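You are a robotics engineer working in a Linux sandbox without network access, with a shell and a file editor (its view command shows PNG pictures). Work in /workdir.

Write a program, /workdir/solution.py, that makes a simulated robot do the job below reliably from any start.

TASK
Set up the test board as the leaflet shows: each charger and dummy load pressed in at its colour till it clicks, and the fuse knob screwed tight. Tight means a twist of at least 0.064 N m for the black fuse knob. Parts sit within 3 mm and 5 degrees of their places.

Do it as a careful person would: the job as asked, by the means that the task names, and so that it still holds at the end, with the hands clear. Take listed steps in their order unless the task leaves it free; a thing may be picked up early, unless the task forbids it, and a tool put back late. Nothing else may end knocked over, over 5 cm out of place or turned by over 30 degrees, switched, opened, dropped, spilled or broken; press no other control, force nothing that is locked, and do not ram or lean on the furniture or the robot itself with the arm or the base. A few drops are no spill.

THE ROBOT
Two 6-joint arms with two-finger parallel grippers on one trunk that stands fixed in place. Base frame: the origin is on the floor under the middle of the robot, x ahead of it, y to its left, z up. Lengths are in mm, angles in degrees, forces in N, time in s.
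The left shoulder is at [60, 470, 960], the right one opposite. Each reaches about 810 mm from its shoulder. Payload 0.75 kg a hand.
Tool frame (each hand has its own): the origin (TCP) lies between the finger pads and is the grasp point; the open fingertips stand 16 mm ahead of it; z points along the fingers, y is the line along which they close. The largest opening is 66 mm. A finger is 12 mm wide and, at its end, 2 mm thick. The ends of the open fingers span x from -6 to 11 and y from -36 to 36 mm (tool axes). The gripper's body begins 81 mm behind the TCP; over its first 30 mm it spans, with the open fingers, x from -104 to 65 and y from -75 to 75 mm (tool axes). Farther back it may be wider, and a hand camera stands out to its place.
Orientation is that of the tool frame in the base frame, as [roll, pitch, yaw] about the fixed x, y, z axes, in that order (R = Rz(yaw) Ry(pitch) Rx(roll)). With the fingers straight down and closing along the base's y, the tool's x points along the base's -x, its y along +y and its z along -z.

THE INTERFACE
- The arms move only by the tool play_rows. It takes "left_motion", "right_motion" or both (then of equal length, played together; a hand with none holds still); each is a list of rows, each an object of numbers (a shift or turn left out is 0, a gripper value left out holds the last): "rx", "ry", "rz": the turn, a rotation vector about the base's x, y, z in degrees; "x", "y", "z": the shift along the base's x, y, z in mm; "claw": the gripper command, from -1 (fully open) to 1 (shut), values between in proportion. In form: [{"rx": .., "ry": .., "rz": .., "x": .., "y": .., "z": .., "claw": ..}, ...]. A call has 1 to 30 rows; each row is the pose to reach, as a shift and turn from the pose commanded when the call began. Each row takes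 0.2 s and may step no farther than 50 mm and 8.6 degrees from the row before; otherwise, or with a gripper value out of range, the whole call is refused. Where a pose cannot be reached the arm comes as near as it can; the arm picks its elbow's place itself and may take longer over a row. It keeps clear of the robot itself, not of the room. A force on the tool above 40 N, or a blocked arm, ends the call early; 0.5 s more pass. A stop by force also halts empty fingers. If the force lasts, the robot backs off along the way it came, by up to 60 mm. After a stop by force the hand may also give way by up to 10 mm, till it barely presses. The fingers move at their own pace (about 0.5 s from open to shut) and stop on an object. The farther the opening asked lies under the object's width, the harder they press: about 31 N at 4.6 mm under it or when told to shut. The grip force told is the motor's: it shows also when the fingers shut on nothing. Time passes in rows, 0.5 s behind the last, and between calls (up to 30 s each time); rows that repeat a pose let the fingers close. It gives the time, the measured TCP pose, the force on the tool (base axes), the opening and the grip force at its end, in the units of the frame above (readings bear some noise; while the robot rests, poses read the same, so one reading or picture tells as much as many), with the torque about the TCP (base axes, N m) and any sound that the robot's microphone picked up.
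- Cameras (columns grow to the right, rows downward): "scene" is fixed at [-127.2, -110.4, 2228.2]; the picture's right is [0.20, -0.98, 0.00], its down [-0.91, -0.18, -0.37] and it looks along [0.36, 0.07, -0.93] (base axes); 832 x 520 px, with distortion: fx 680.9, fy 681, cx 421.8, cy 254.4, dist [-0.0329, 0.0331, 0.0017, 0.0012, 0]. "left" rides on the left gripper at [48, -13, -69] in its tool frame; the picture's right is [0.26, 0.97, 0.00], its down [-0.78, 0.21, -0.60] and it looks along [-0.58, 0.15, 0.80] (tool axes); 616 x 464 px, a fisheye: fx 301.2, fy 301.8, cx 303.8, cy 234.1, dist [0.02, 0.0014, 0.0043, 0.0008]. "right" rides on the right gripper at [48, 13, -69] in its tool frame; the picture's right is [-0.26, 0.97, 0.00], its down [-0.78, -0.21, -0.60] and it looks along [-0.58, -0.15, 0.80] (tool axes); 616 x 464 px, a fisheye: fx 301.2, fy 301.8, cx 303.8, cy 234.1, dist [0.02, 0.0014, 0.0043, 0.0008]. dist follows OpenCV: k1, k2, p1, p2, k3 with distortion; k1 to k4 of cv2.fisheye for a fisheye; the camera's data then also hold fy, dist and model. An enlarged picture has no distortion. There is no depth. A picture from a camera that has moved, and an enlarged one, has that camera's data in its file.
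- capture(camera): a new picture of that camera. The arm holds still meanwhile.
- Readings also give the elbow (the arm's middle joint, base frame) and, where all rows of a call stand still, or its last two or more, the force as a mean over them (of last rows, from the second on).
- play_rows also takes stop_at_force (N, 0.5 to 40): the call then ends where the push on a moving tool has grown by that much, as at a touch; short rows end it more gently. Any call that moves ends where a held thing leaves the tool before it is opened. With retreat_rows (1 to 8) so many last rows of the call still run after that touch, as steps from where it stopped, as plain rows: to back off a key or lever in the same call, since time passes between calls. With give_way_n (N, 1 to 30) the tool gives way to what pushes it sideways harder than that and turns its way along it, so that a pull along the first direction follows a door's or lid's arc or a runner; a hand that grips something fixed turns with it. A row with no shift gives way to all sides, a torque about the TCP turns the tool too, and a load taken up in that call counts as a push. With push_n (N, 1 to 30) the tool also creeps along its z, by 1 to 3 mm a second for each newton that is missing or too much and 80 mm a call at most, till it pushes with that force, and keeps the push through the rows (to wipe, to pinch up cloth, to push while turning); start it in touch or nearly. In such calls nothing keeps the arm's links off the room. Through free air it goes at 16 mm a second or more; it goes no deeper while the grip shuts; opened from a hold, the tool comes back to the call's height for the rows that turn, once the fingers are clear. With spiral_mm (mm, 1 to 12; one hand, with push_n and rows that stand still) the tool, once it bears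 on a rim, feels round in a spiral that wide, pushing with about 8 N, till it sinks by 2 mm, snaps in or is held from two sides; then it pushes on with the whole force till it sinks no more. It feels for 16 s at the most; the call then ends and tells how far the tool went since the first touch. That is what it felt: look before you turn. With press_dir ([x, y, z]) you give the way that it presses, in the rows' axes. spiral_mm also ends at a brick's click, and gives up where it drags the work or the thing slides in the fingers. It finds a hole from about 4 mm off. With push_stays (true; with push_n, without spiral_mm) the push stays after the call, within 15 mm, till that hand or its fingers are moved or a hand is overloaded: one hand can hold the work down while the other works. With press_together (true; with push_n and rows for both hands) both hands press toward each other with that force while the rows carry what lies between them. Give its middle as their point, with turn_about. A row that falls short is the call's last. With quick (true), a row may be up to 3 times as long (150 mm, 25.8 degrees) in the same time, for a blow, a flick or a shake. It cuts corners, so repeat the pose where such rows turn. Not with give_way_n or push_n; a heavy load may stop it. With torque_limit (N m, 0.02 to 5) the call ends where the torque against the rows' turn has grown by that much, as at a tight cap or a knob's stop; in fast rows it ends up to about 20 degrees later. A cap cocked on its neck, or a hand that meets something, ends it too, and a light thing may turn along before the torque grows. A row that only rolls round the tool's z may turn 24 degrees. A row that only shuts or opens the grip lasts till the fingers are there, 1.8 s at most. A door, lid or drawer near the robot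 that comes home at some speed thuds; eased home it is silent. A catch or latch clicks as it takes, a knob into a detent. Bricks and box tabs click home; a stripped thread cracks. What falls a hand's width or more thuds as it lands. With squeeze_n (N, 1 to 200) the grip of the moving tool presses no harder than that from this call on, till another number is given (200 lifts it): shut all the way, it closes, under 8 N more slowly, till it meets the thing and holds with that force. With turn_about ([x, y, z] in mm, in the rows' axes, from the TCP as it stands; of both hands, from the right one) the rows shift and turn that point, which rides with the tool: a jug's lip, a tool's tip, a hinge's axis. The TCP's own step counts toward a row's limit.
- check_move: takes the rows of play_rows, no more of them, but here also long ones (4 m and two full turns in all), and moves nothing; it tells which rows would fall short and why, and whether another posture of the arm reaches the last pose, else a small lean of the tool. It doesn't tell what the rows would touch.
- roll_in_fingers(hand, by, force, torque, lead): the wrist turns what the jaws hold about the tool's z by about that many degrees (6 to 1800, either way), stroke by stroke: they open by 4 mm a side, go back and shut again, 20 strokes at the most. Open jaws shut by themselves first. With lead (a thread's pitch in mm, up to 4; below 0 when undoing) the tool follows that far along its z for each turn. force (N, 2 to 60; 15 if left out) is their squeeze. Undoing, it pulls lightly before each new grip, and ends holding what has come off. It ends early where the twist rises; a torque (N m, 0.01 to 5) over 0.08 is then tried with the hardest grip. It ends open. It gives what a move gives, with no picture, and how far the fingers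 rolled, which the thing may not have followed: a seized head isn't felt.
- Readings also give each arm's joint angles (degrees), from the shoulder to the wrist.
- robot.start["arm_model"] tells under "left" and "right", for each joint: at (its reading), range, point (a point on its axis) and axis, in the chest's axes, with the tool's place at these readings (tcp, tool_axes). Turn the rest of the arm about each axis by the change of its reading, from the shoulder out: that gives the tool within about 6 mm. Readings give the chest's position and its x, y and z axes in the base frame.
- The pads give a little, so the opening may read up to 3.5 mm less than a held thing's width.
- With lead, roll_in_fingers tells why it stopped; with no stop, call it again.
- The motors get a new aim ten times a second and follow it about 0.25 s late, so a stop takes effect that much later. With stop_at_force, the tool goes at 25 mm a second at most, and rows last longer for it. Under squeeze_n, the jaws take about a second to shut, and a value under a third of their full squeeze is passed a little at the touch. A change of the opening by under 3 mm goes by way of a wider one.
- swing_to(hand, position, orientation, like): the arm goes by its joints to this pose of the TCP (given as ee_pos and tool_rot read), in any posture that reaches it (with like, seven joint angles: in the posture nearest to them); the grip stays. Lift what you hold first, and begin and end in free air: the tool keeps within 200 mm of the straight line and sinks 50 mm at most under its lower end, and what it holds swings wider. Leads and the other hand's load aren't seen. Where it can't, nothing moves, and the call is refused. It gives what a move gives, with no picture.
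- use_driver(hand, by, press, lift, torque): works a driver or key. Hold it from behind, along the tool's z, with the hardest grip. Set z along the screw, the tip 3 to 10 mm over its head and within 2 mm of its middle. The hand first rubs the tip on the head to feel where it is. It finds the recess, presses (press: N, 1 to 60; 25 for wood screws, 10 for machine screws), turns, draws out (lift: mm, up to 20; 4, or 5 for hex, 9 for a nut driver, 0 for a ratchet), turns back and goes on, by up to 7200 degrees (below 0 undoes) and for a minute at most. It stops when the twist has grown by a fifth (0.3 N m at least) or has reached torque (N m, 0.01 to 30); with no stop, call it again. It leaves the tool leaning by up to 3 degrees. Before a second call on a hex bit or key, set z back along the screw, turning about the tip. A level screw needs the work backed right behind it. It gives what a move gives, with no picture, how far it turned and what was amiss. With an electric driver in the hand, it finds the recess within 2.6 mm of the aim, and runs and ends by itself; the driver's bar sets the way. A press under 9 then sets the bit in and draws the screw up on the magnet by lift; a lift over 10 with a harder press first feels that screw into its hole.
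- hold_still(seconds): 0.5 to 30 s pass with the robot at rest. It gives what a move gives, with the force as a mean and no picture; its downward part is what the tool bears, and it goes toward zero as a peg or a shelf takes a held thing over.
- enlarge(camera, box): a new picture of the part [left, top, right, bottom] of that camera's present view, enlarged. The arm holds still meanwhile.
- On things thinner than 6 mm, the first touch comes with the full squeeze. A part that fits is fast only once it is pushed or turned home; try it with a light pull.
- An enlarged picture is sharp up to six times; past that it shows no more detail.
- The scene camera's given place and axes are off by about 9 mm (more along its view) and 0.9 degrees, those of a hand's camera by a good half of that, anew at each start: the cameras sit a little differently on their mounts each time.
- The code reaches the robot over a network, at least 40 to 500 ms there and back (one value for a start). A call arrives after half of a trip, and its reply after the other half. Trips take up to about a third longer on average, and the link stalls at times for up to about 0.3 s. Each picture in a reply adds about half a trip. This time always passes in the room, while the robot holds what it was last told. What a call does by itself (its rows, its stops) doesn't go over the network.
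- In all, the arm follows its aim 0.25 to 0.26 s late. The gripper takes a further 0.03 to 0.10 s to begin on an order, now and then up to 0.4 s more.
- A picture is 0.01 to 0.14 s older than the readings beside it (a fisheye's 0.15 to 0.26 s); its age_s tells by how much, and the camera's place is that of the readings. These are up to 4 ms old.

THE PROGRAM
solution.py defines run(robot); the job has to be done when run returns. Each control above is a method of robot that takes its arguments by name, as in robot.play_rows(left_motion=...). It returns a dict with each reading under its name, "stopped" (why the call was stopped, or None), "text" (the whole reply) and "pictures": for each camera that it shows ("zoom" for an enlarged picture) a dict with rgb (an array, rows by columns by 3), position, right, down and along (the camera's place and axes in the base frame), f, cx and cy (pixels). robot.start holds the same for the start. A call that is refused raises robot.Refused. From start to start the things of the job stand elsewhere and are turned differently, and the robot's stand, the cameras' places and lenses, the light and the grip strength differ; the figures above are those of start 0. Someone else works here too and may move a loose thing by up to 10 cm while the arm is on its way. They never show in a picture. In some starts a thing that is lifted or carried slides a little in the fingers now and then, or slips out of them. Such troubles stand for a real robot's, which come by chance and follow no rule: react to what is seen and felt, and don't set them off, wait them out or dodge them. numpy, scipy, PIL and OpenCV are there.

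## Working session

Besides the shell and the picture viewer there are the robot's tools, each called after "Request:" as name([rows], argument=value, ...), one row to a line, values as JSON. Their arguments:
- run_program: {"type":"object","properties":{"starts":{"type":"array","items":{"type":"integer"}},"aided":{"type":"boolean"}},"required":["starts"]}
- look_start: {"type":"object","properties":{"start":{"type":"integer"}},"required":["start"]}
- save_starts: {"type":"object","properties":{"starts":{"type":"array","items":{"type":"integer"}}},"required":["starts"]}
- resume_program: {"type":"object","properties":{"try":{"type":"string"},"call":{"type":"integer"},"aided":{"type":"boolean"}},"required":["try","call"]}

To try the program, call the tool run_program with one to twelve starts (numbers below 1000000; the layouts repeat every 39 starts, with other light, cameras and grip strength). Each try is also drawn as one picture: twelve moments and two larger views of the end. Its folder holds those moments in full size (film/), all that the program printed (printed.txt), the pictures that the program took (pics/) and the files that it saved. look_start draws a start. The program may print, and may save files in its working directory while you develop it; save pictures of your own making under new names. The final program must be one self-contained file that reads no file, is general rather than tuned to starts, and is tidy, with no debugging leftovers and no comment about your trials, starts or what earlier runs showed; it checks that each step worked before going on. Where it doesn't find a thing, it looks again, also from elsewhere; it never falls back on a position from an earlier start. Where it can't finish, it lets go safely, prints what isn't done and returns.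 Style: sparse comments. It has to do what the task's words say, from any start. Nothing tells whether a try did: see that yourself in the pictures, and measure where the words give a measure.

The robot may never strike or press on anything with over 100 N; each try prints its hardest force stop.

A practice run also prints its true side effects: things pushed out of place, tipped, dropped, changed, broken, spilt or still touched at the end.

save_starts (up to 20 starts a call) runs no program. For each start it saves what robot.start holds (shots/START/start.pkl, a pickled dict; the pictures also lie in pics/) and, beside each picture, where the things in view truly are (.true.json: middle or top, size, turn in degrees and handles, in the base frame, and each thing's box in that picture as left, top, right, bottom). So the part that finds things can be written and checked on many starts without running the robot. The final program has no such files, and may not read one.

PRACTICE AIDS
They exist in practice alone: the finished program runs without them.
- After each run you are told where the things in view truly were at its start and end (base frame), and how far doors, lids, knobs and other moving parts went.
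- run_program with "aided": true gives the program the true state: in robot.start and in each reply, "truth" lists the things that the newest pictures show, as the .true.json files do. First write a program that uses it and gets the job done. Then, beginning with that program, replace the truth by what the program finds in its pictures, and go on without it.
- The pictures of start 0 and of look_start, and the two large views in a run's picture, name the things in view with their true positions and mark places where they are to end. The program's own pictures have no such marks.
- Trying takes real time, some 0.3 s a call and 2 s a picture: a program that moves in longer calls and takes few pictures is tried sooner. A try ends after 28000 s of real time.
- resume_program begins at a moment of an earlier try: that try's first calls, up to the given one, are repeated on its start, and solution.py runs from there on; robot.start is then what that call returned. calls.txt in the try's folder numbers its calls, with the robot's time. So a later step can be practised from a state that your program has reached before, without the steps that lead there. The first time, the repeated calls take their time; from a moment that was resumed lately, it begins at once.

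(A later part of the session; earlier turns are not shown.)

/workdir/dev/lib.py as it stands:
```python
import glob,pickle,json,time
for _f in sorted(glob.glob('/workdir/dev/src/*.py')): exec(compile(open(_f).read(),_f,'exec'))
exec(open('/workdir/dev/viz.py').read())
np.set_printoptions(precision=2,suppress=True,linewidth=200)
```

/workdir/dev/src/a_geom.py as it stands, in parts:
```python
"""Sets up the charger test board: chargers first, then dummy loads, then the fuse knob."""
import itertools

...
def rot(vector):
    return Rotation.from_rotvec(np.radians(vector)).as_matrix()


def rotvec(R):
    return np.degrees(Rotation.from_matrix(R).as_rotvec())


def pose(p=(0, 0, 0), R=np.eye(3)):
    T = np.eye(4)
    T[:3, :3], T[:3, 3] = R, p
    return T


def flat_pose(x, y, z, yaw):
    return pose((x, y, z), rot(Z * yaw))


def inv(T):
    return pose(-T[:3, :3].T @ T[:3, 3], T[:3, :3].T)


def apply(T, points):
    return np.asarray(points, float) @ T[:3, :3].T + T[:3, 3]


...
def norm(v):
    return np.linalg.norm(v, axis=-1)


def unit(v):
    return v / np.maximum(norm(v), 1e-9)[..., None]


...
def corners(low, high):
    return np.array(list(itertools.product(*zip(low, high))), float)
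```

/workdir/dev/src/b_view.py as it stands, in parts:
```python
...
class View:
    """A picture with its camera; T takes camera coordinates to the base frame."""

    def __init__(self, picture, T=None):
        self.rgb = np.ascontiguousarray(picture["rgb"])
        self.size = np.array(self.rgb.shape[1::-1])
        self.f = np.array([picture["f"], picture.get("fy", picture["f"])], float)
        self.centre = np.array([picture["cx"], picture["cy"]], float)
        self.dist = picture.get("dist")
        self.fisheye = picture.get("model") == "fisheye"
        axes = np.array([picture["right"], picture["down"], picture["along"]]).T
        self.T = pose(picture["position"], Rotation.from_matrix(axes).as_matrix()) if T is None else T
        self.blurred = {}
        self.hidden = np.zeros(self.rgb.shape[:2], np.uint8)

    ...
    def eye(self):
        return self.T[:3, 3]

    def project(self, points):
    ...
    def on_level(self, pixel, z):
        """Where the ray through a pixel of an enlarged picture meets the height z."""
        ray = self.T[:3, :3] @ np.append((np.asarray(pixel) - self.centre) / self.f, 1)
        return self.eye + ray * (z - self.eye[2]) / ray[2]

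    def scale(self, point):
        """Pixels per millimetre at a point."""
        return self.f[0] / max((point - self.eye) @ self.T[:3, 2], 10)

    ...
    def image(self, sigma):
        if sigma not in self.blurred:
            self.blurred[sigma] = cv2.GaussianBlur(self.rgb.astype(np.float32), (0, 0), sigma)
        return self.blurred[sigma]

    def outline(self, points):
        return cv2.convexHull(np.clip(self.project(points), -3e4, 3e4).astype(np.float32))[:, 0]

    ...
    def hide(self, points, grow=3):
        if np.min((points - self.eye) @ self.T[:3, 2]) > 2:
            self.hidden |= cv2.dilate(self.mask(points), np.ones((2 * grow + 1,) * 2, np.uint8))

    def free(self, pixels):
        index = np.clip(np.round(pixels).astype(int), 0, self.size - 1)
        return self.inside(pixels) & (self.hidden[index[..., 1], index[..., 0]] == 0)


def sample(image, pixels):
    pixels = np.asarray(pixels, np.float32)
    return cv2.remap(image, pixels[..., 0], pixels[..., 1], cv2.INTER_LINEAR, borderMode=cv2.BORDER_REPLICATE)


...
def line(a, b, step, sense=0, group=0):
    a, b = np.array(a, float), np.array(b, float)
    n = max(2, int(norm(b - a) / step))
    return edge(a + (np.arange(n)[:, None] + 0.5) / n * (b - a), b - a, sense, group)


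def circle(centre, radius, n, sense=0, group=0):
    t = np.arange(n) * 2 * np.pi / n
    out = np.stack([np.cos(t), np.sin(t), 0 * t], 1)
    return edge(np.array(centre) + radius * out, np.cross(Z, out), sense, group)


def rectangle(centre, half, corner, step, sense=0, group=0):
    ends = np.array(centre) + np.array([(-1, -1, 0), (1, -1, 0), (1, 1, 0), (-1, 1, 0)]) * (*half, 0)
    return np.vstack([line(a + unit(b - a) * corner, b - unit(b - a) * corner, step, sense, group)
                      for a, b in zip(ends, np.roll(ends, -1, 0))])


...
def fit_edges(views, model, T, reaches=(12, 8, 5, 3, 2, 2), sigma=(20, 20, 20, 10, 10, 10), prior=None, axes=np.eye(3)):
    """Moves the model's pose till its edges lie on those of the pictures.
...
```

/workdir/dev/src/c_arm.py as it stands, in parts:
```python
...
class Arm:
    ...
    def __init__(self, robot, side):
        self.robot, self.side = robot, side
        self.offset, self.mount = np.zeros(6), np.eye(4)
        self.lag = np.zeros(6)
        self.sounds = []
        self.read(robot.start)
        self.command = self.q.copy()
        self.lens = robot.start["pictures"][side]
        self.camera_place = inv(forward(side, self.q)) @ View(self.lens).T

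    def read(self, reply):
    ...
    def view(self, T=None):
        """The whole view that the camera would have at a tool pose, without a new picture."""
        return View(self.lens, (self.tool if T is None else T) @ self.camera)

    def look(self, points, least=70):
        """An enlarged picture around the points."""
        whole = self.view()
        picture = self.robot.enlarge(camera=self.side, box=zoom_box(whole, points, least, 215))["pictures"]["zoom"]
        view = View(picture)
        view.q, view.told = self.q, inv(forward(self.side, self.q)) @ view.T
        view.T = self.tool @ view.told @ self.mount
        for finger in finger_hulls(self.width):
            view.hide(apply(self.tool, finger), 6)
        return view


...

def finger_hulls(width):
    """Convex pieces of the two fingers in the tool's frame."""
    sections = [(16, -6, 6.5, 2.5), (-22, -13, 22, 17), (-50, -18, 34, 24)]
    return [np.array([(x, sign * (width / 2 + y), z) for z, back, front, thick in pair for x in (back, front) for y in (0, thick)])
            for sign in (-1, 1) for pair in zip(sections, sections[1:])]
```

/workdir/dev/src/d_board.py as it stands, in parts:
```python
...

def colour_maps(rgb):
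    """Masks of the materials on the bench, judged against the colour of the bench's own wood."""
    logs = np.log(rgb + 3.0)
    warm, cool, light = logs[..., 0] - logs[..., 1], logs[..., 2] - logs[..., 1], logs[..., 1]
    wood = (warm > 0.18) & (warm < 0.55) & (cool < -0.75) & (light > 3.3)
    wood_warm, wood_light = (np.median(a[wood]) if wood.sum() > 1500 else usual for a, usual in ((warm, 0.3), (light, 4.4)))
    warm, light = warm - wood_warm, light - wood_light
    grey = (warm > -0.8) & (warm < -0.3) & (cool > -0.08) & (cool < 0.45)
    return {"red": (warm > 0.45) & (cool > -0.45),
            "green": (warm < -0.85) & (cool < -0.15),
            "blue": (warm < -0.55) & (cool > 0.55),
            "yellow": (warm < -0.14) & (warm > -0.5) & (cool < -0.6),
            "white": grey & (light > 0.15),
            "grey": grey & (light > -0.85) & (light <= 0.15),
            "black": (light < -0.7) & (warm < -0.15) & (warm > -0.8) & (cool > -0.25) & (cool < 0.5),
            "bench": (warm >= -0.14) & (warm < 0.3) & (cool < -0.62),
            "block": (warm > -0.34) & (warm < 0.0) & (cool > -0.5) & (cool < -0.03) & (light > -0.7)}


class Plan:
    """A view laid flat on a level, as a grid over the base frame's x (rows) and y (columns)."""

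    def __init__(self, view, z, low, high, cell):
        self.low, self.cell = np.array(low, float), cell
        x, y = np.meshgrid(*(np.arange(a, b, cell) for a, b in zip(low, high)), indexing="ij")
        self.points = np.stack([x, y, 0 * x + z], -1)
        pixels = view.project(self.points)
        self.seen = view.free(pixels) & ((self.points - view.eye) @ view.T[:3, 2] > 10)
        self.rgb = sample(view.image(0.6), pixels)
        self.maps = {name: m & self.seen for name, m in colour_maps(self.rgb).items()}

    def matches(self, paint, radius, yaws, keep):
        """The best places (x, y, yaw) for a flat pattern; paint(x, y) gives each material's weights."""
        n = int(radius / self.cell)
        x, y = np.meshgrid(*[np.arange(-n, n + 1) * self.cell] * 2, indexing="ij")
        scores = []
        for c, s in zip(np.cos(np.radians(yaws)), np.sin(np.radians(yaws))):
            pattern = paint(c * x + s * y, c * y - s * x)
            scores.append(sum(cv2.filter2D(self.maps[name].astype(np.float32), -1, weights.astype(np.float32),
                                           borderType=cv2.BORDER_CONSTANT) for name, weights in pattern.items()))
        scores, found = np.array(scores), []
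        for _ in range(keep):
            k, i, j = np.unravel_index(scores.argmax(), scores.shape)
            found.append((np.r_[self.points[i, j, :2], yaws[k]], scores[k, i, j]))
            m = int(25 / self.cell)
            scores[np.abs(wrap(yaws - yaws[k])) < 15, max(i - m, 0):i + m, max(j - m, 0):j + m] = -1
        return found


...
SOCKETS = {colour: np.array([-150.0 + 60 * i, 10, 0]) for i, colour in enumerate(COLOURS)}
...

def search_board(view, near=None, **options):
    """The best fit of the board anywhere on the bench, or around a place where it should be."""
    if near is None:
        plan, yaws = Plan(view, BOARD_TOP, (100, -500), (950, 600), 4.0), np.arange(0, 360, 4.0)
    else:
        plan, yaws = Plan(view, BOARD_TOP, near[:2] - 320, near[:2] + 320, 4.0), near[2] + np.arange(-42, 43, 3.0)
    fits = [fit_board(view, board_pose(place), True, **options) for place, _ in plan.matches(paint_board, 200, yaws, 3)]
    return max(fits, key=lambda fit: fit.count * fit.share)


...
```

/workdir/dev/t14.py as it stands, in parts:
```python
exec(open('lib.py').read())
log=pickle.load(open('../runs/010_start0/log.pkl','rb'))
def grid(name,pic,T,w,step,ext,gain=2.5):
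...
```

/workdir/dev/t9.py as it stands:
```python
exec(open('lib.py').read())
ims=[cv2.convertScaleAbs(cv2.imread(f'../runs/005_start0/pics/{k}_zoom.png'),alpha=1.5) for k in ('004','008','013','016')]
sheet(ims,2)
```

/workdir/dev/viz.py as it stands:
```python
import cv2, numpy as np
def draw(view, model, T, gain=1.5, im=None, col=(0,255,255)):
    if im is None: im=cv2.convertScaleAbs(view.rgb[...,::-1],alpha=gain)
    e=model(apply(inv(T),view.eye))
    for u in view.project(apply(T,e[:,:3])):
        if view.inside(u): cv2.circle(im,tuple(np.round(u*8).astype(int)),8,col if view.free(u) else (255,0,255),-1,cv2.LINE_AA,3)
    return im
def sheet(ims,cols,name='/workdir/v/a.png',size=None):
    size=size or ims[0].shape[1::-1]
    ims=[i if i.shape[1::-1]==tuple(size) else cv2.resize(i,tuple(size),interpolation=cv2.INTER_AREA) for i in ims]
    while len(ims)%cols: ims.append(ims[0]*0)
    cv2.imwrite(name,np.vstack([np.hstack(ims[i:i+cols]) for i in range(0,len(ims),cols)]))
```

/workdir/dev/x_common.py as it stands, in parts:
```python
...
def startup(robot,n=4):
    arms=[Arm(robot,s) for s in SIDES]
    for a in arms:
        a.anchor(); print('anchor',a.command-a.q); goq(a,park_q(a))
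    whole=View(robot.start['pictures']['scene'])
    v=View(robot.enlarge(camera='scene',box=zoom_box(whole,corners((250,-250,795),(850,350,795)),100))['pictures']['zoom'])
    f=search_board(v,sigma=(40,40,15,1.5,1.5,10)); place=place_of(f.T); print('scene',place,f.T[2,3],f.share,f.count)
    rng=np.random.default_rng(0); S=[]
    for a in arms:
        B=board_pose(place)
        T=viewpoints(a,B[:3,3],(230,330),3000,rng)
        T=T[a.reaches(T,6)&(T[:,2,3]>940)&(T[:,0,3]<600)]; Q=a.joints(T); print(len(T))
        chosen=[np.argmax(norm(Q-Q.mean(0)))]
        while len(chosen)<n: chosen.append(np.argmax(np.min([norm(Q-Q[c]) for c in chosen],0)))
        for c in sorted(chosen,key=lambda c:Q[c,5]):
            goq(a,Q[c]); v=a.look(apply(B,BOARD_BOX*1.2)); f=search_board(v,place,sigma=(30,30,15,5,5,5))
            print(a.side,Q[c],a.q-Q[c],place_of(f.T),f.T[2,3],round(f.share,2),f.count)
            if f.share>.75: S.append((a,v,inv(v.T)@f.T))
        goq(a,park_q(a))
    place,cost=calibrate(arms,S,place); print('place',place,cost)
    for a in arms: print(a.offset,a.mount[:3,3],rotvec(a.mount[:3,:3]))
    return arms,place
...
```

View /workdir/v/a.png

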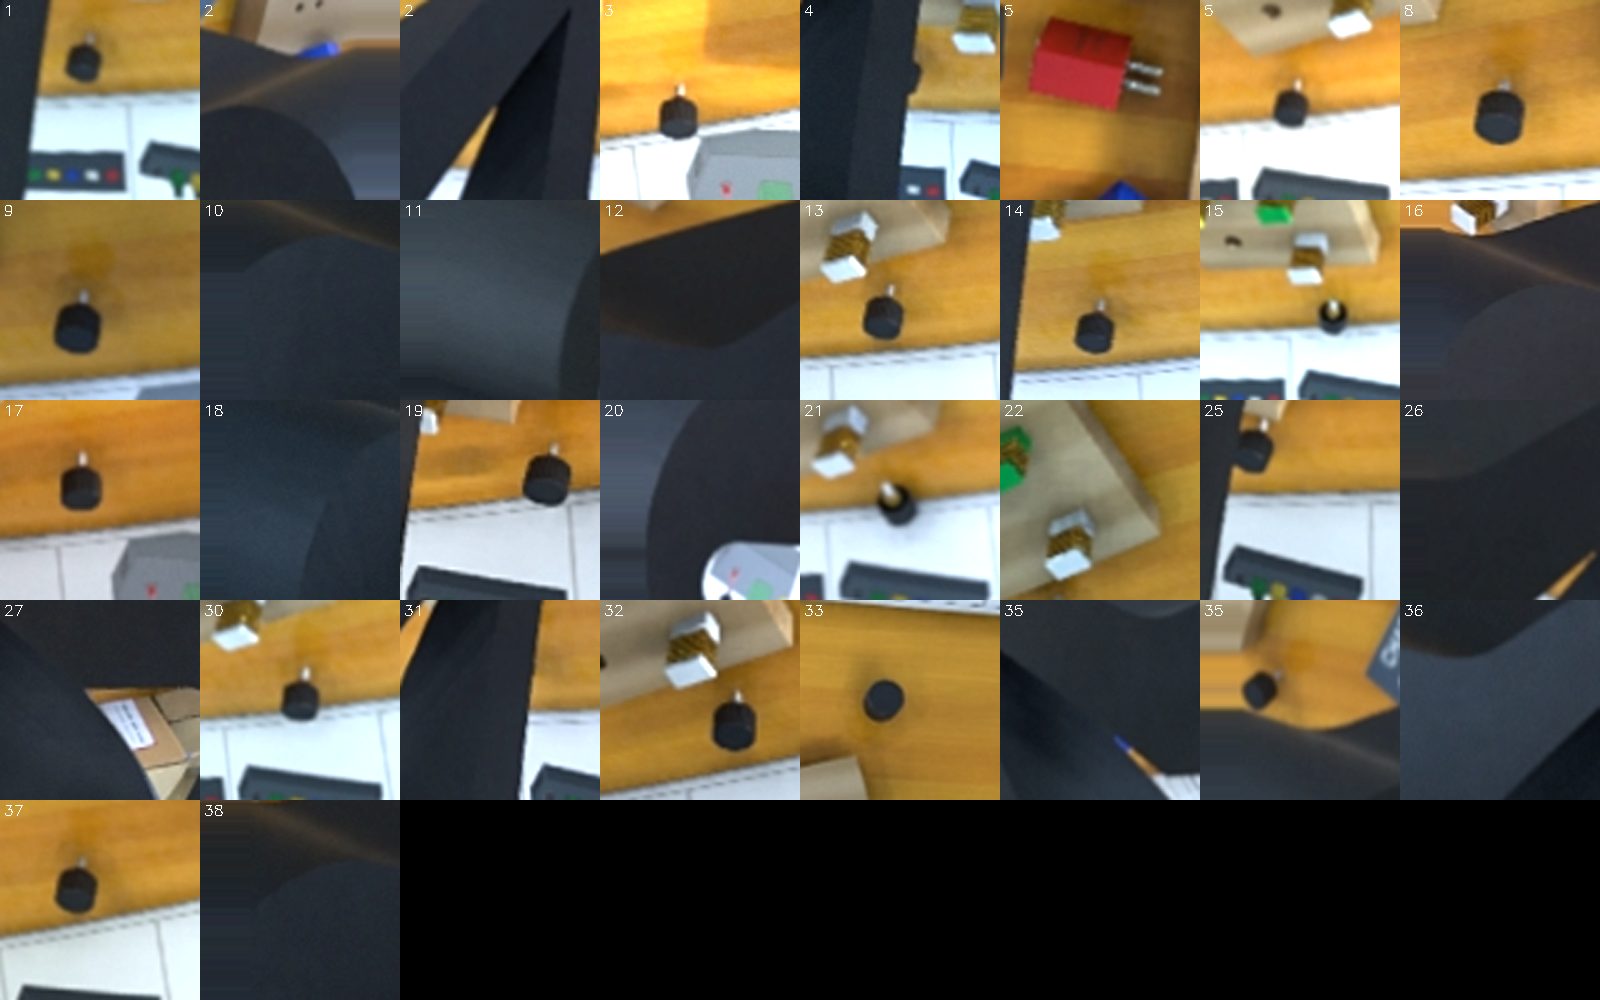

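```bash
cd /workdir/dev; cat > src/e_parts.py <<'E'

# ---------------------------------------------------------------- the parts

def box_edges(eye, low, high, radius, step):
    """The edges of a rounded box that show from the eye."""
    middle, half = (np.array(high) + low) / 2, (np.array(high) - low) / 2
    found = []
    for k, a, b in itertools.product(range(3), (-1, 1), (-1, 1)):
        along, u, v = np.roll(np.eye(3), -k, 0) * [[1], [a], [b]]
        centre = middle + (u + v) * (half - radius)
        showing = [(eye - centre) @ face > radius for face in (u, v)]
        if any(showing):
            out = unit(u + v if all(showing) else np.cross(along, eye - centre))
            centre = centre + radius * out * np.sign(out @ (u + v))
            reach = along * (half[k] - radius - 0.5)
            found.append(line(centre - reach, centre + reach, step, 0, BODY))
    return np.vstack(found)


def rod_edges(eye, x, radius, low, high, step, group):
    """The two sides of an upright rod, and those parts of its rims that show from the eye."""
    foot = X * x
    side = unit(np.cross(Z, eye - foot))
    lean = min(radius / max(norm((eye - foot)[:2]), 1e-3), 1)
    found = [line(p + Z * (low + 0.5), p + Z * (high - 0.5), step, 0, group)
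             for p in foot + radius * (np.outer((-1, 1), side) * np.sqrt(1 - lean ** 2) + np.cross(side, Z) * lean) if lean < 0.9]
    for z, facing in ((low, eye[2] < low), (high, eye[2] > high)):
        rim = circle(foot + Z * z, radius, int(6.3 * radius / step), 0, group)
        found.append(rim[facing | (((eye - rim[:, :3]) * (rim[:, :3] - foot))[:, :2].sum(1) > 0)])
    return np.vstack(found)


def behind_box(eye, points, low, high):
    rays = points - eye
    ends = (np.array([low, high])[:, None] - eye) / np.where(np.abs(rays) < 1e-9, 1e-9, rays)
    enter, leave = ends.min(0).max(1), ends.max(0).min(1)
    return (enter < leave) & (enter < 1) & (leave > 0)


BODY, STEM, PORT = 0, 1, 2


class Kind:
    """The shape of a part. Its frame lies in the middle of the face that seats, with z up and x along the wider side."""

    def __init__(self, name, half, height, stem_half, stem):
        self.name, self.half, self.height, self.stem = name, np.array(half, float), height, stem
        self.low, self.high = np.r_[-self.half, 0], np.r_[self.half, height]
        self.middle, self.tip = Z * height / 2, -Z * stem
        self.body = corners(self.low, self.high)
        if name == "knob":
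            self.body = np.vstack([circle(Z * z, half[0], 16)[:, :3] for z in (0, height)])
        self.stem_box = corners((-stem_half[0], -stem_half[1], -stem), (*stem_half, 0))
        self.hull = np.vstack([self.body, self.stem_box])

    def edges(self, eye, stem=True):
        if self.name == "knob":
            body = rod_edges(eye, 0, 12.8, 0.3, self.height - 0.3, 1.5, BODY)
            extra = [rod_edges(eye, 0, 5, -8, 0, 1.5, STEM), rod_edges(eye, 0, 2.5, -self.stem, -8, 1.5, STEM)]
        elif self.name == "load":
            body = np.vstack([box_edges(eye, self.low, (*self.half, 12), 1.0, 1.2), box_edges(eye, (*-self.half, 34), self.high, 1.0, 1.2)])
            body = body[~behind_box(eye, body[:, :3], self.low + (0.6, 0.6, 12.5), self.high - 0.6)]
            extra = [box_edges(eye, *self.stem_box[[0, -1]], 0.3, 1.2) * (1, 1, 1, 1, 1, 1, 1, 0) + np.eye(8)[7] * STEM]
        else:
            body = box_edges(eye, self.low, self.high, 0.8, 2.0)
            extra = [line(p - Z * 0.5, p - Z * (self.stem - 1.5), 1.5, 0, STEM) for x in (-9.5, 9.5)
                     for p in X * x + np.outer((-2, 2), unit(np.cross(Z, eye - X * x)))]
            if eye[2] > self.height + 10:
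                body = np.vstack([body, rectangle(Z * self.height, (6.2, 3.3), 1.8, 1.0, 0, PORT)])
        if not stem:
            return body
        extra = np.vstack(extra)
        return np.vstack([body, extra[~behind_box(eye, extra[:, :3], self.low, self.high)]])


CHARGER = Kind("charger", (18, 12), 44.0, (11.5, 2), 19.0)
LOAD = Kind("load", (11, 7), 38.0, (4.15, 1.25), 6.5)
KNOB = Kind("knob", (13, 13), 18.0, (3.5, 3.5), 19.0)
E
cat > t17.py <<'E'
exec(open('lib.py').read())
log=pickle.load(open('../runs/010_start0/log.pkl','rb'))
def load(run,k):
    d=json.load(open(f'../runs/{run}/pics/{k}_zoom.json')); d['rgb']=cv2.imread(f'../runs/{run}/pics/{k}_zoom.png')[...,::-1]; return View(d)
ims=[]
def go(v,K,T,stem,reaches=(40,30,20,12,8,5,3,2,2)):
    m=lambda e:K.edges(e,stem); f=fit_edges([v],m,T,reaches,sigma=(10,10,10,5,5,5)); print(K.name,f.T[:3,3],rotvec(f.T[:3,:3]),'%.2f'%f.share,f.count,f.spread); ims.append(draw(v,m,f.T,1.6)); return f
v=load('005_start0','004'); T=flat_pose(*v.on_level((248,218),820)[:2],776,-90); go(v,CHARGER,T,False)
T=flat_pose(*v.on_level((203,420),820)[:2],776,-90); go(v,CHARGER,T,False)
v=load('005_start0','008'); a,b=v.on_level((300,268),774),v.on_level((253,410),774); z=unit(b-a); go(v,CHARGER,pose(a-Z*12,np.array([np.cross(Z,z),Z,z]).T),True)
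v=View(log[6][1]); go(v,LOAD,flat_pose(*v.on_level((320,430),814)[:2],776,-101),False)
v=View(log[10][1]); go(v,KNOB,flat_pose(*v.on_level((360,420),794)[:2],776,-101),False)
v=View(log[8][1]); go(v,LOAD,log[8][2]@pose((-6.5,0,25.5),rot(Y*180)),True)
sheet(ims,3)
E
python3 t17.py
```

```text
charger [393.16 360.89 779.56] [  1.76  -0.65 -92.18] 0.98 125 [0.1  0.18 0.34 0.3  0.16 0.27]
charger [458.92 358.5  779.6 ] [  0.92   0.22 -92.11] 0.97 124 [0.24 0.19 0.37 0.29 0.3  0.49]
charger [341.79 505.34 765.86] [71.84 64.21 66.33] 0.84 127 [0.09 0.05 0.23 0.49 0.26 0.19]
load [ 470.04 -172.66  783.44] [  12.02    1.84 -100.26] 0.63 92 [0.06 0.08 0.29 0.13 0.11 0.2 ]
knob [ 518.61 -250.12  775.28] [  -1.69    0.58 -101.03] 0.86 83 [0.06 0.09 0.18 0.31 0.24 4.99]
load [355.32 -80.21 951.28] [-1.34  1.14 -0.16] 0.61 67 [0.06 0.44 0.08 0.84 0.12 0.68]
```

View /workdir/v/a.png

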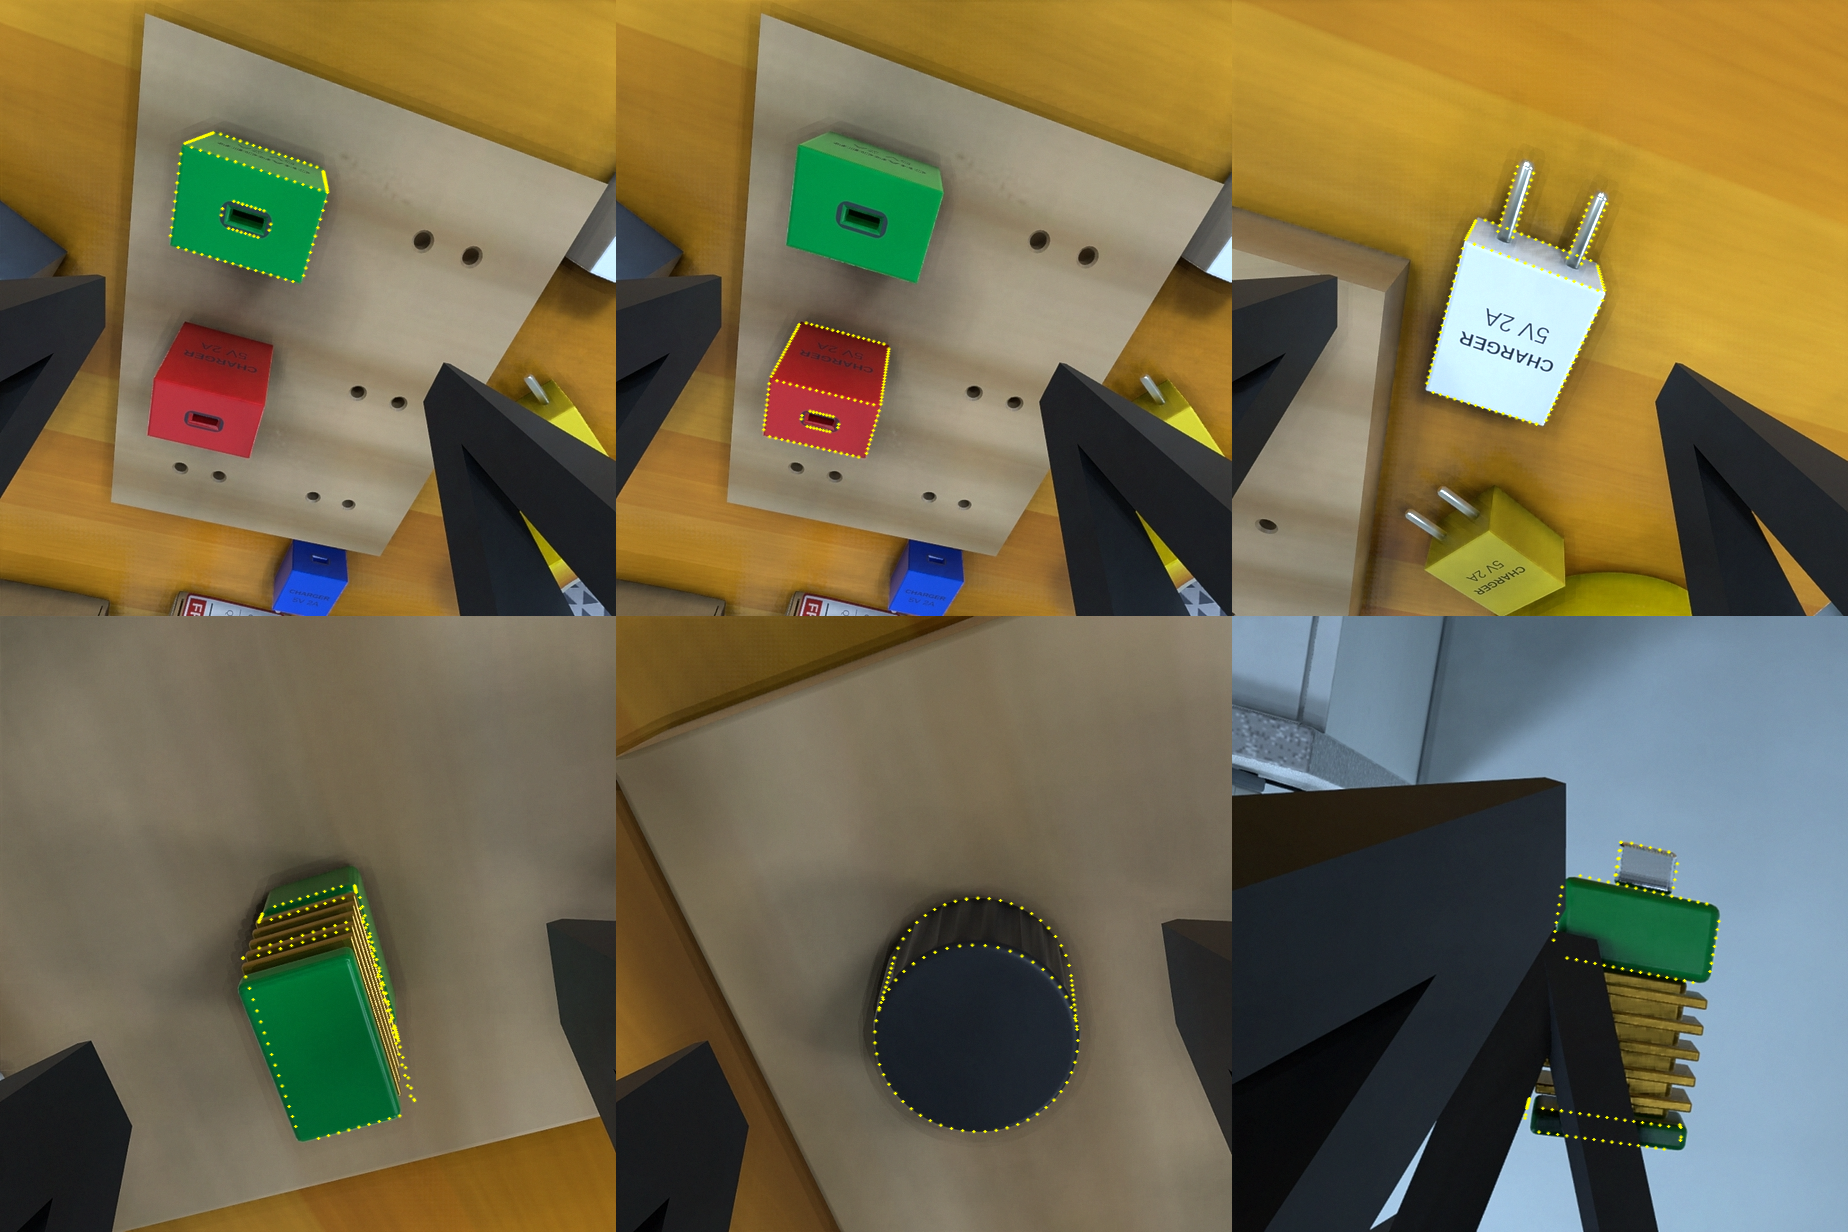

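```bash
cd /workdir/dev; cat > t18.py <<'E'
exec(open('lib.py').read())
log=pickle.load(open('../runs/010_start0/log.pkl','rb'))
ims=[cv2.imread(f'../runs/005_start0/pics/{k}_zoom.png')[...,::-1] for k in ('008','013','016')]+[log[7][1]['rgb']]
out=[]
for f in range(3):
  for im in ims:
    L=np.log(cv2.GaussianBlur(im.astype(np.float32),(0,0),1)+3); u,w=L[...,0]-L[...,1],L[...,2]-L[...,1]
    if f==0: out.append(cv2.convertScaleAbs(im[...,::-1],alpha=1.5))
    else:
        a=(u,w)[f-1]; lo,hi=((-.5,.6),(-1.6,.6))[f-1]; o=cv2.applyColorMap(np.clip((a-lo)/(hi-lo)*255,0,255).astype(np.uint8),cv2.COLORMAP_TURBO)
        o[-14:]=cv2.applyColorMap(np.tile(np.linspace(0,255,616).astype(np.uint8),(14,1)),cv2.COLORMAP_TURBO); out.append(o)
sheet(out,4,size=(440,440))
E
python3 t18.py
```

```text
(no output)
```

View /workdir/v/a.png

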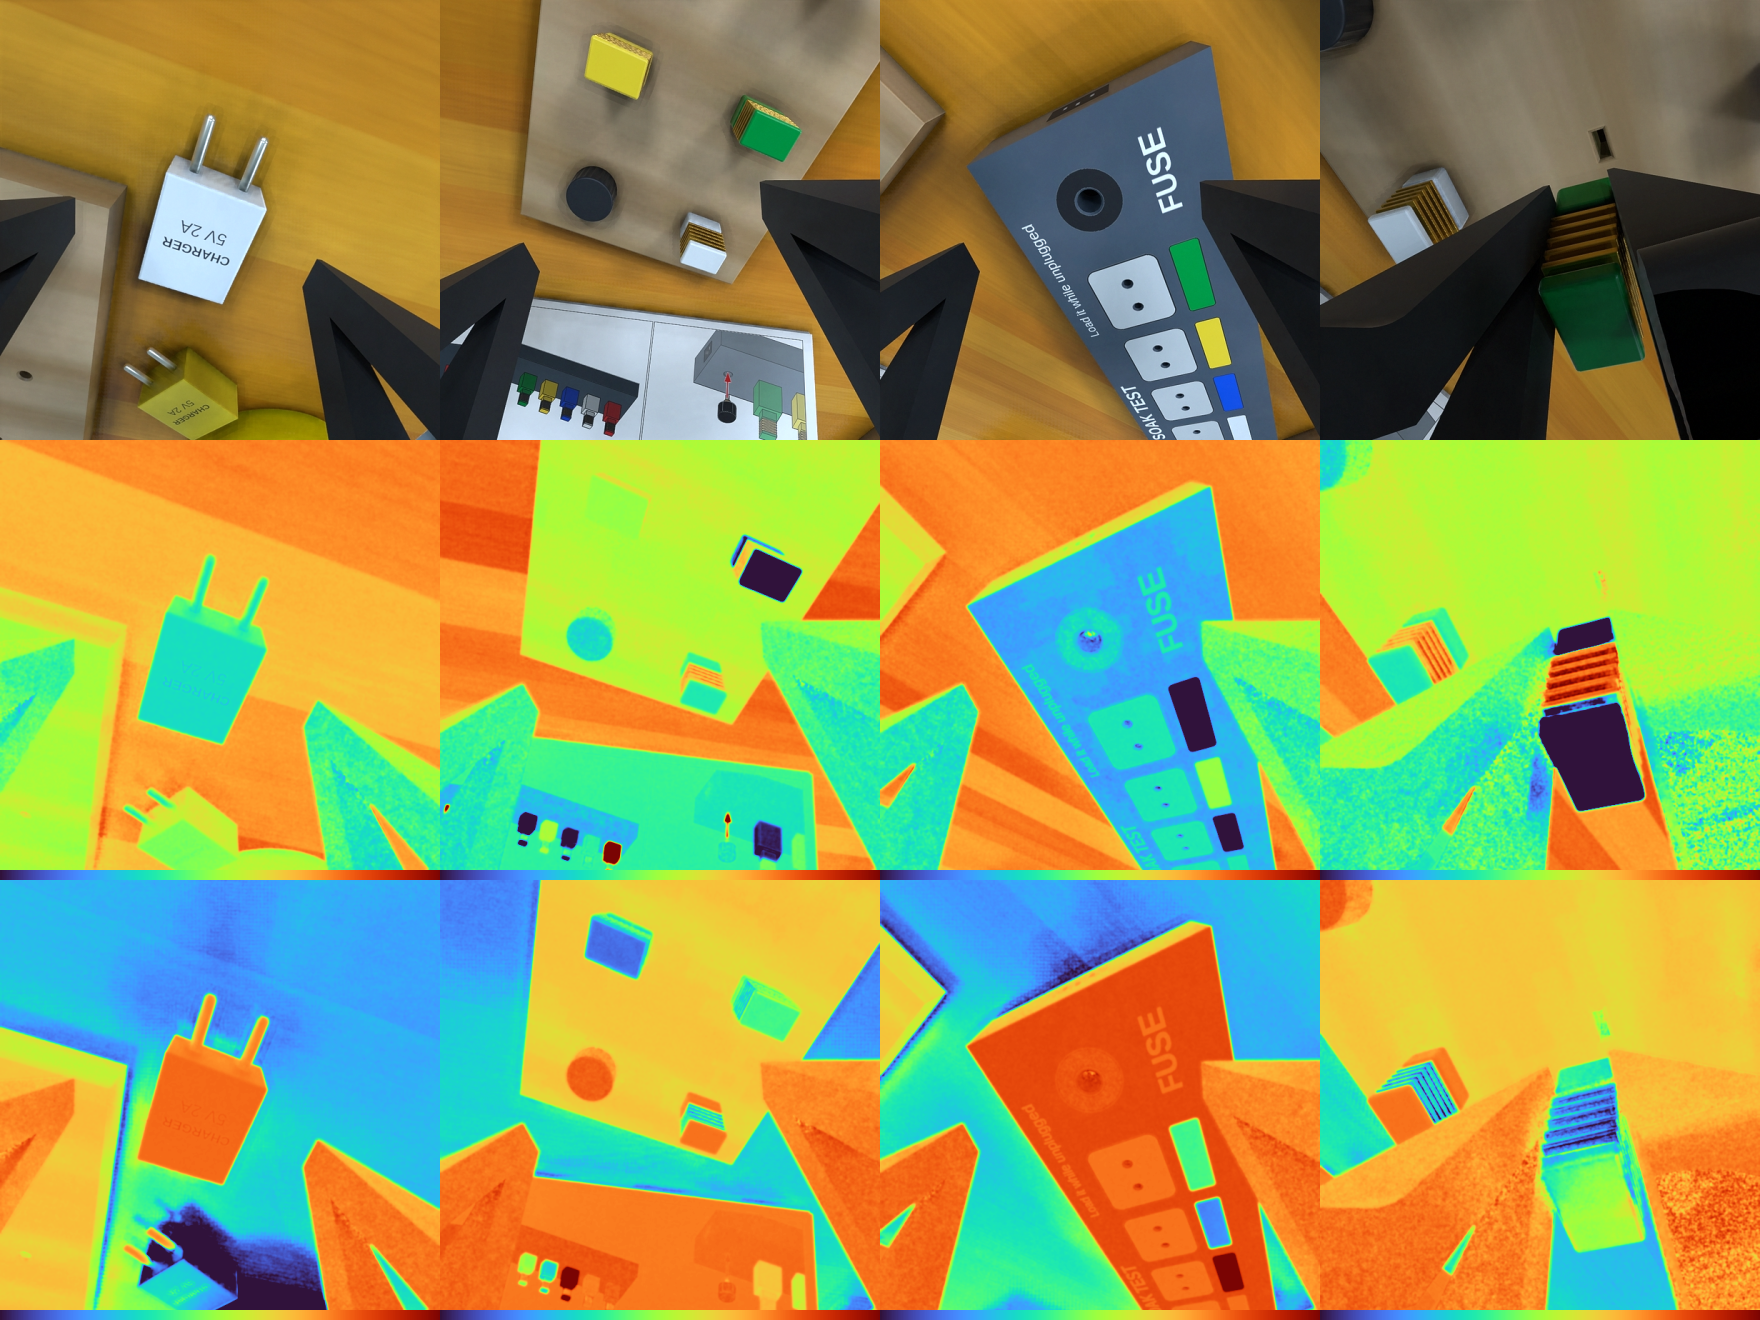

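```bash
cd /workdir/dev; python3 - <<'E'
s=open('src/e_parts.py').read()
a=s.index("def box_edges"); b=s.index("def behind_box")
s=s[:a]+'''OUTLINE, CREASE, STEM, PORT = range(4)


def with_sense(edges, eye, middle):
    """Marks on which side of each edge the middle of its solid lies."""
    edges[:, 6] = np.sign((np.cross(eye - edges[:, :3], edges[:, 3:6]) * (middle - edges[:, :3])).sum(1))
    return edges


def box_edges(eye, low, high, radius, step):
    """The edges of a rounded box that show from the eye."""
    middle, half = (np.array(high) + low) / 2, (np.array(high) - low) / 2
    found = [np.zeros((0, 8))]
    for k, a, b in itertools.product(range(3), (-1, 1), (-1, 1)):
        along, u, v = np.eye(3)[[k, k - 2, k - 1]] * [[1], [a], [b]]
        centre = middle + (u + v) * (half - radius)
        sight = eye - centre
        showing = [sight @ face > radius for face in (u, v)]
        if any(showing):
            out = unit(u + v if all(showing) else u * (sight @ v) - v * (sight @ u))
            centre = centre + radius * out * np.sign(out @ (u + v))
            reach = along * (half[k] - radius - 0.5)
            found.append(line(centre - reach, centre + reach, step, 0, CREASE if all(showing) else OUTLINE))
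    return with_sense(np.vstack(found), eye, middle)


def rod_edges(eye, foot, radius, length, step):
    """The two sides of an upright rod, and those parts of its rims that show from the eye."""
    side = unit(np.cross(Z, eye - foot))
    lean = min(radius / max(norm((eye - foot)[:2]), 1e-3), 1)
    found = [line(p + Z * 0.5, p + Z * (length - 0.5), step) for p in
             foot + radius * (np.outer((-1, 1), side) * np.sqrt(1 - lean ** 2) + np.cross(side, Z) * lean) if lean < 0.9]
    for end, facing in ((foot, eye[2] < foot[2]), (foot + Z * length, eye[2] > foot[2] + length)):
        rim = circle(end, radius, int(6.3 * radius / step))
        near = ((eye - rim[:, :3]) * (rim[:, :3] - end)).sum(1) > 0
        rim[:, 7] = np.where(near & facing, CREASE, OUTLINE)
        found.append(rim[facing | near])
    return with_sense(np.vstack(found), eye, foot + Z * length / 2)


'''+s[b:]
s=s.replace("BODY, STEM, PORT = 0, 1, 2\n\n\n","")
a=s.index("    def edges(self"); b=s.index("CHARGER = ")
s=s[:a]+'''    def edges(self, eye, stem=True):
        if self.name == "knob":
            body = rod_edges(eye, Z * 0.3, 12.9, self.height - 0.6, 1.5)
            extra = [rod_edges(eye, -8 * Z, 5, 8, 1.5), rod_edges(eye, self.tip, 2.5, self.stem - 8, 1.5)]
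        elif self.name == "load":
            body = np.vstack([box_edges(eye, self.low, (*self.half, 12), 1.0, 1.2), box_edges(eye, (*-self.half, 34), self.high, 1.0, 1.2)])
            body = body[(body[:, 7] == OUTLINE) & ~behind_box(eye, body[:, :3], self.low + (0.5, 0.5, 13), self.high - 0.5)]
            extra = [box_edges(eye, *self.stem_box[[0, -1]], 0.3, 1.2)]
        else:
            body = box_edges(eye, self.low, self.high, 0.3, 2.0)
            extra = [rod_edges(eye, X * x + self.tip, 2, self.stem, 1.8) for x in (-9.5, 9.5)]
            if eye[2] > self.height + 10:
                body = np.vstack([body, rectangle(Z * self.height, (6.6, 3.6), 2.5, 1.0, 0, PORT)])
        if not stem:
            return body
        extra = np.vstack(extra)
        extra[:, 7] = STEM
        return np.vstack([body, extra[~behind_box(eye, extra[:, :3], self.low - 0.3, self.high)]])


'''+s[b:]
s+='''

def fit_part(view, part, T, slack=4.0, stem=True, **options):
    """Fits a part's outline to the patch of its colour, then all its edges to the picture."""
    def outline(eye):
        edges = part.kind.edges(eye, False)
        return edges[edges[:, 7] == OUTLINE]
    options.setdefault("prior", T)
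    reach = slack * view.scale(T[:3, 3])
    reaches = [r for r in (60, 40, 26, 17, 11, 7) if r < reach] + [5, 3]
    T = fit_edges([view.stencil(part.colour)], outline, T, reaches, **options).T
    return fit_edges([view], lambda eye: part.kind.edges(eye, stem) * (1, 1, 1, 1, 1, 1, 0, 1), T, (3, 2, 2), **options)


class Part:
    """A thing to be mounted; T is where it was last seen."""

    def __init__(self, kind, colour):
        self.kind, self.colour, self.name = kind, colour, colour + " " + kind.name
        self.T, self.done = None, False
'''
open('src/e_parts.py','w').write(s)

s=open('src/b_view.py').read()
s=s.replace("def __init__(self, picture, T=None):","def __init__(self, picture, T=None, white=None):")
s=s.replace("        self.blurred = {}\n","        self.white, self.blurred, self.masks = white, {}, None\n")
s=s.replace("    def outline(self, points):",'''    def material(self, name):
        if self.masks is None:
            self.masks = colour_maps(self.image(1.0), self.white)
        return self.masks[name]

    def stencil(self, name):
        """The same view, showing nothing but one material."""
        other = copy.copy(self)
        other.rgb, other.blurred = np.dstack([cv2.medianBlur(self.material(name) * np.uint8(100), 3)] * 3), {}
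        return other

    def outline(self, points):''')
open('src/b_view.py','w').write(s)
s=open('src/a_geom.py').read().replace("import itertools","import copy\nimport itertools"); open('src/a_geom.py','w').write(s)

s=open('src/d_board.py').read()
a=s.index("def colour_maps"); b=s.index("class Plan")
s=s[:a]+'''def tints(rgb):
    """Warmth, coolness and lightness as logarithms, so that shade changes only the last."""
    logs = np.log(rgb + 3.0)
    return np.stack([logs[..., 0] - logs[..., 1], logs[..., 2] - logs[..., 1], logs[..., 1]], -1)


def guess_white(rgb):
    """How white would look in a picture, judged from the wood of the bench."""
    t = tints(rgb.reshape(-1, 3))
    wood = t[(t[:, 0] > 0.15) & (t[:, 0] < 0.6) & (t[:, 1] < -0.7) & (t[:, 2] > 3.3)]
    warm, _, light = np.median(wood, 0) if len(wood) > 1500 else (0.3, 0, 4.4)
    return np.array([warm - 0.45, 0.12, light + 0.55])


def colour_maps(rgb, white):
    """Masks of the materials on the bench."""
    warm, cool, light = np.moveaxis(tints(rgb) - (guess_white(rgb) if white is None else white), -1, 0)
    neutral = (np.abs(warm) < 0.3) & (cool > -0.16) & (cool < 0.35)
    return {"red": (warm > 0.8) & (cool > -0.6),
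            "green": (warm < -0.4) & (cool < -0.22),
            "blue": (warm < -0.25) & (cool > 0.42),
            "yellow": (warm < 0.32) & (warm > -0.05) & (cool < -0.72),
            "white": neutral & (light > np.where(cool - warm < 0.16, -1.05, -0.4)),
            "grey": neutral & (cool - warm >= 0.16) & (light > -1.5) & (light <= -0.4),
            "black": (light < -1.15) & (np.abs(warm) < 0.35) & (cool > -0.4) & (cool < 0.4),
            "bench": (warm >= 0.32) & (warm < 0.8) & (cool < -0.72),
            "block": (warm > 0.1) & (warm < 0.4) & (cool > -0.55) & (cool < -0.16) & (light > -1.3)}


'''+s[b:]
s=s.replace("colour_maps(self.rgb)","colour_maps(self.rgb, view.white)")
s=s.replace('''def search_board(''','''def white_of(view, T):
    """How white looks in a view, taken from the plates of the sockets."""
    pixels = view.project(apply(T, np.vstack([rectangle(s, (21, 17), 3, 6)[:, :3] for s in SOCKETS.values()])))
    return np.median(tints(sample(view.image(1.0), pixels[view.free(pixels)][None])[0]), 0)


def search_board(''')
open('src/d_board.py','w').write(s)

s=open('src/c_arm.py').read()
s=s.replace("view = View(picture)\n","view = View(picture, white=self.white)\n").replace("        self.sounds = []\n","        self.white, self.sounds = None, []\n")
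a=s.index("def finger_hulls")
s=s[:a]+'''FINGER = [(17, -1, 11, 0, 2.5), (0, -6, 13, 0, 8), (-33, -19, 19, 2, 21), (-48, -26, 31, 3, 24), (-81, -22, 24, 4, 23)]


def finger_hulls(width):
    """Convex pieces of the two fingers in the tool's frame; FINGER gives z, then the extent in x and in y."""
    return [np.array([(x, sign * (width / 2 + y), z) for z, *extent in pair for x in extent[:2] for y in extent[2:]])
            for sign in (-1, 1) for pair in zip(FINGER, FINGER[1:])]

'''
open('src/c_arm.py','w').write(s)
s=open('x_common.py').read()
s=s.replace("if f.share>.75: S.append((a,v,inv(v.T)@f.T))","if f.share>.75: S.append((a,v,inv(v.T)@f.T)); a.white=white_of(v,f.T); print(a.white,guess_white(v.rgb))")
open('x_common.py','w').write(s)
E
cat > t19.py <<'E'
exec(open('lib.py').read())
log=pickle.load(open('../runs/010_start0/log.pkl','rb'))
ims=[]; W=np.array([-.15,.12,4.95]); MT=pose((4.73,4.76,5.42),rot([.13,-.06,-.13]))
def go(i,P,T,stem,**k):
    v=View(log[i][1],white=W)
    for h in finger_hulls(log[i][3]): v.hide(apply(log[i][2],h),4)
    t=time.time(); f=fit_part(v,P,T,stem=stem,**k); H=inv(log[i][2])@f.T; print(P.name,f.T[:3,3],H[:3,3],rotvec(H[:3,:3]@rot(Y*180)),'%.2f'%f.share,f.count,f.spread,time.time()-t)
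    im=draw(v,lambda e:P.kind.edges(e,stem),f.T,2); cs,_=cv2.findContours(v.hidden,cv2.RETR_LIST,cv2.CHAIN_APPROX_SIMPLE); cv2.drawContours(im,cs,-1,(255,0,255)); ims.append(im); ims.append(v.stencil(P.colour).rgb*2); return f
P=Part(LOAD,'green'); K=Part(KNOB,'black')
go(6,P,flat_pose(464,-174,776,-101),False,sigma=(5,5,3,2,2,5))
go(7,P,log[7][2]@pose((-4,0,27),rot(Y*180)),True,sigma=(5,1.5,5,1.5,10,1.5),axes=log[7][2][:3,:3])
go(11,K,log[11][2]@pose((-4,0,18),rot(Y*180)),True,sigma=(5,1.5,5,1.5,10,1.5),axes=log[11][2][:3,:3])
sheet(ims[::2]+ims[1::2],3)
E
python3 t19.py
```

```text
green load [ 468.1  -169.74  773.47] [-10.58  -1.93  75.14] [ -6.64  -0.84 178.33] 0.53 48 [0.08 0.12 0.35 0.16 0.17 0.47] 0.21843242645263672
green load [ 464.86 -173.63  836.31] [-6.58  0.35 26.27] [-0.09  2.09  0.07] 1.00 17 [0.48 0.31 1.8  3.5  1.6  1.13] 0.23684382438659668
black knob [ 509.05 -258.77  812.68] [-1.87  1.35 12.17] [ 0.04  0.3  -0.  ] 0.27 11 [0.27 0.24 0.39 0.77 1.52 1.5 ] 0.1894984245300293
```

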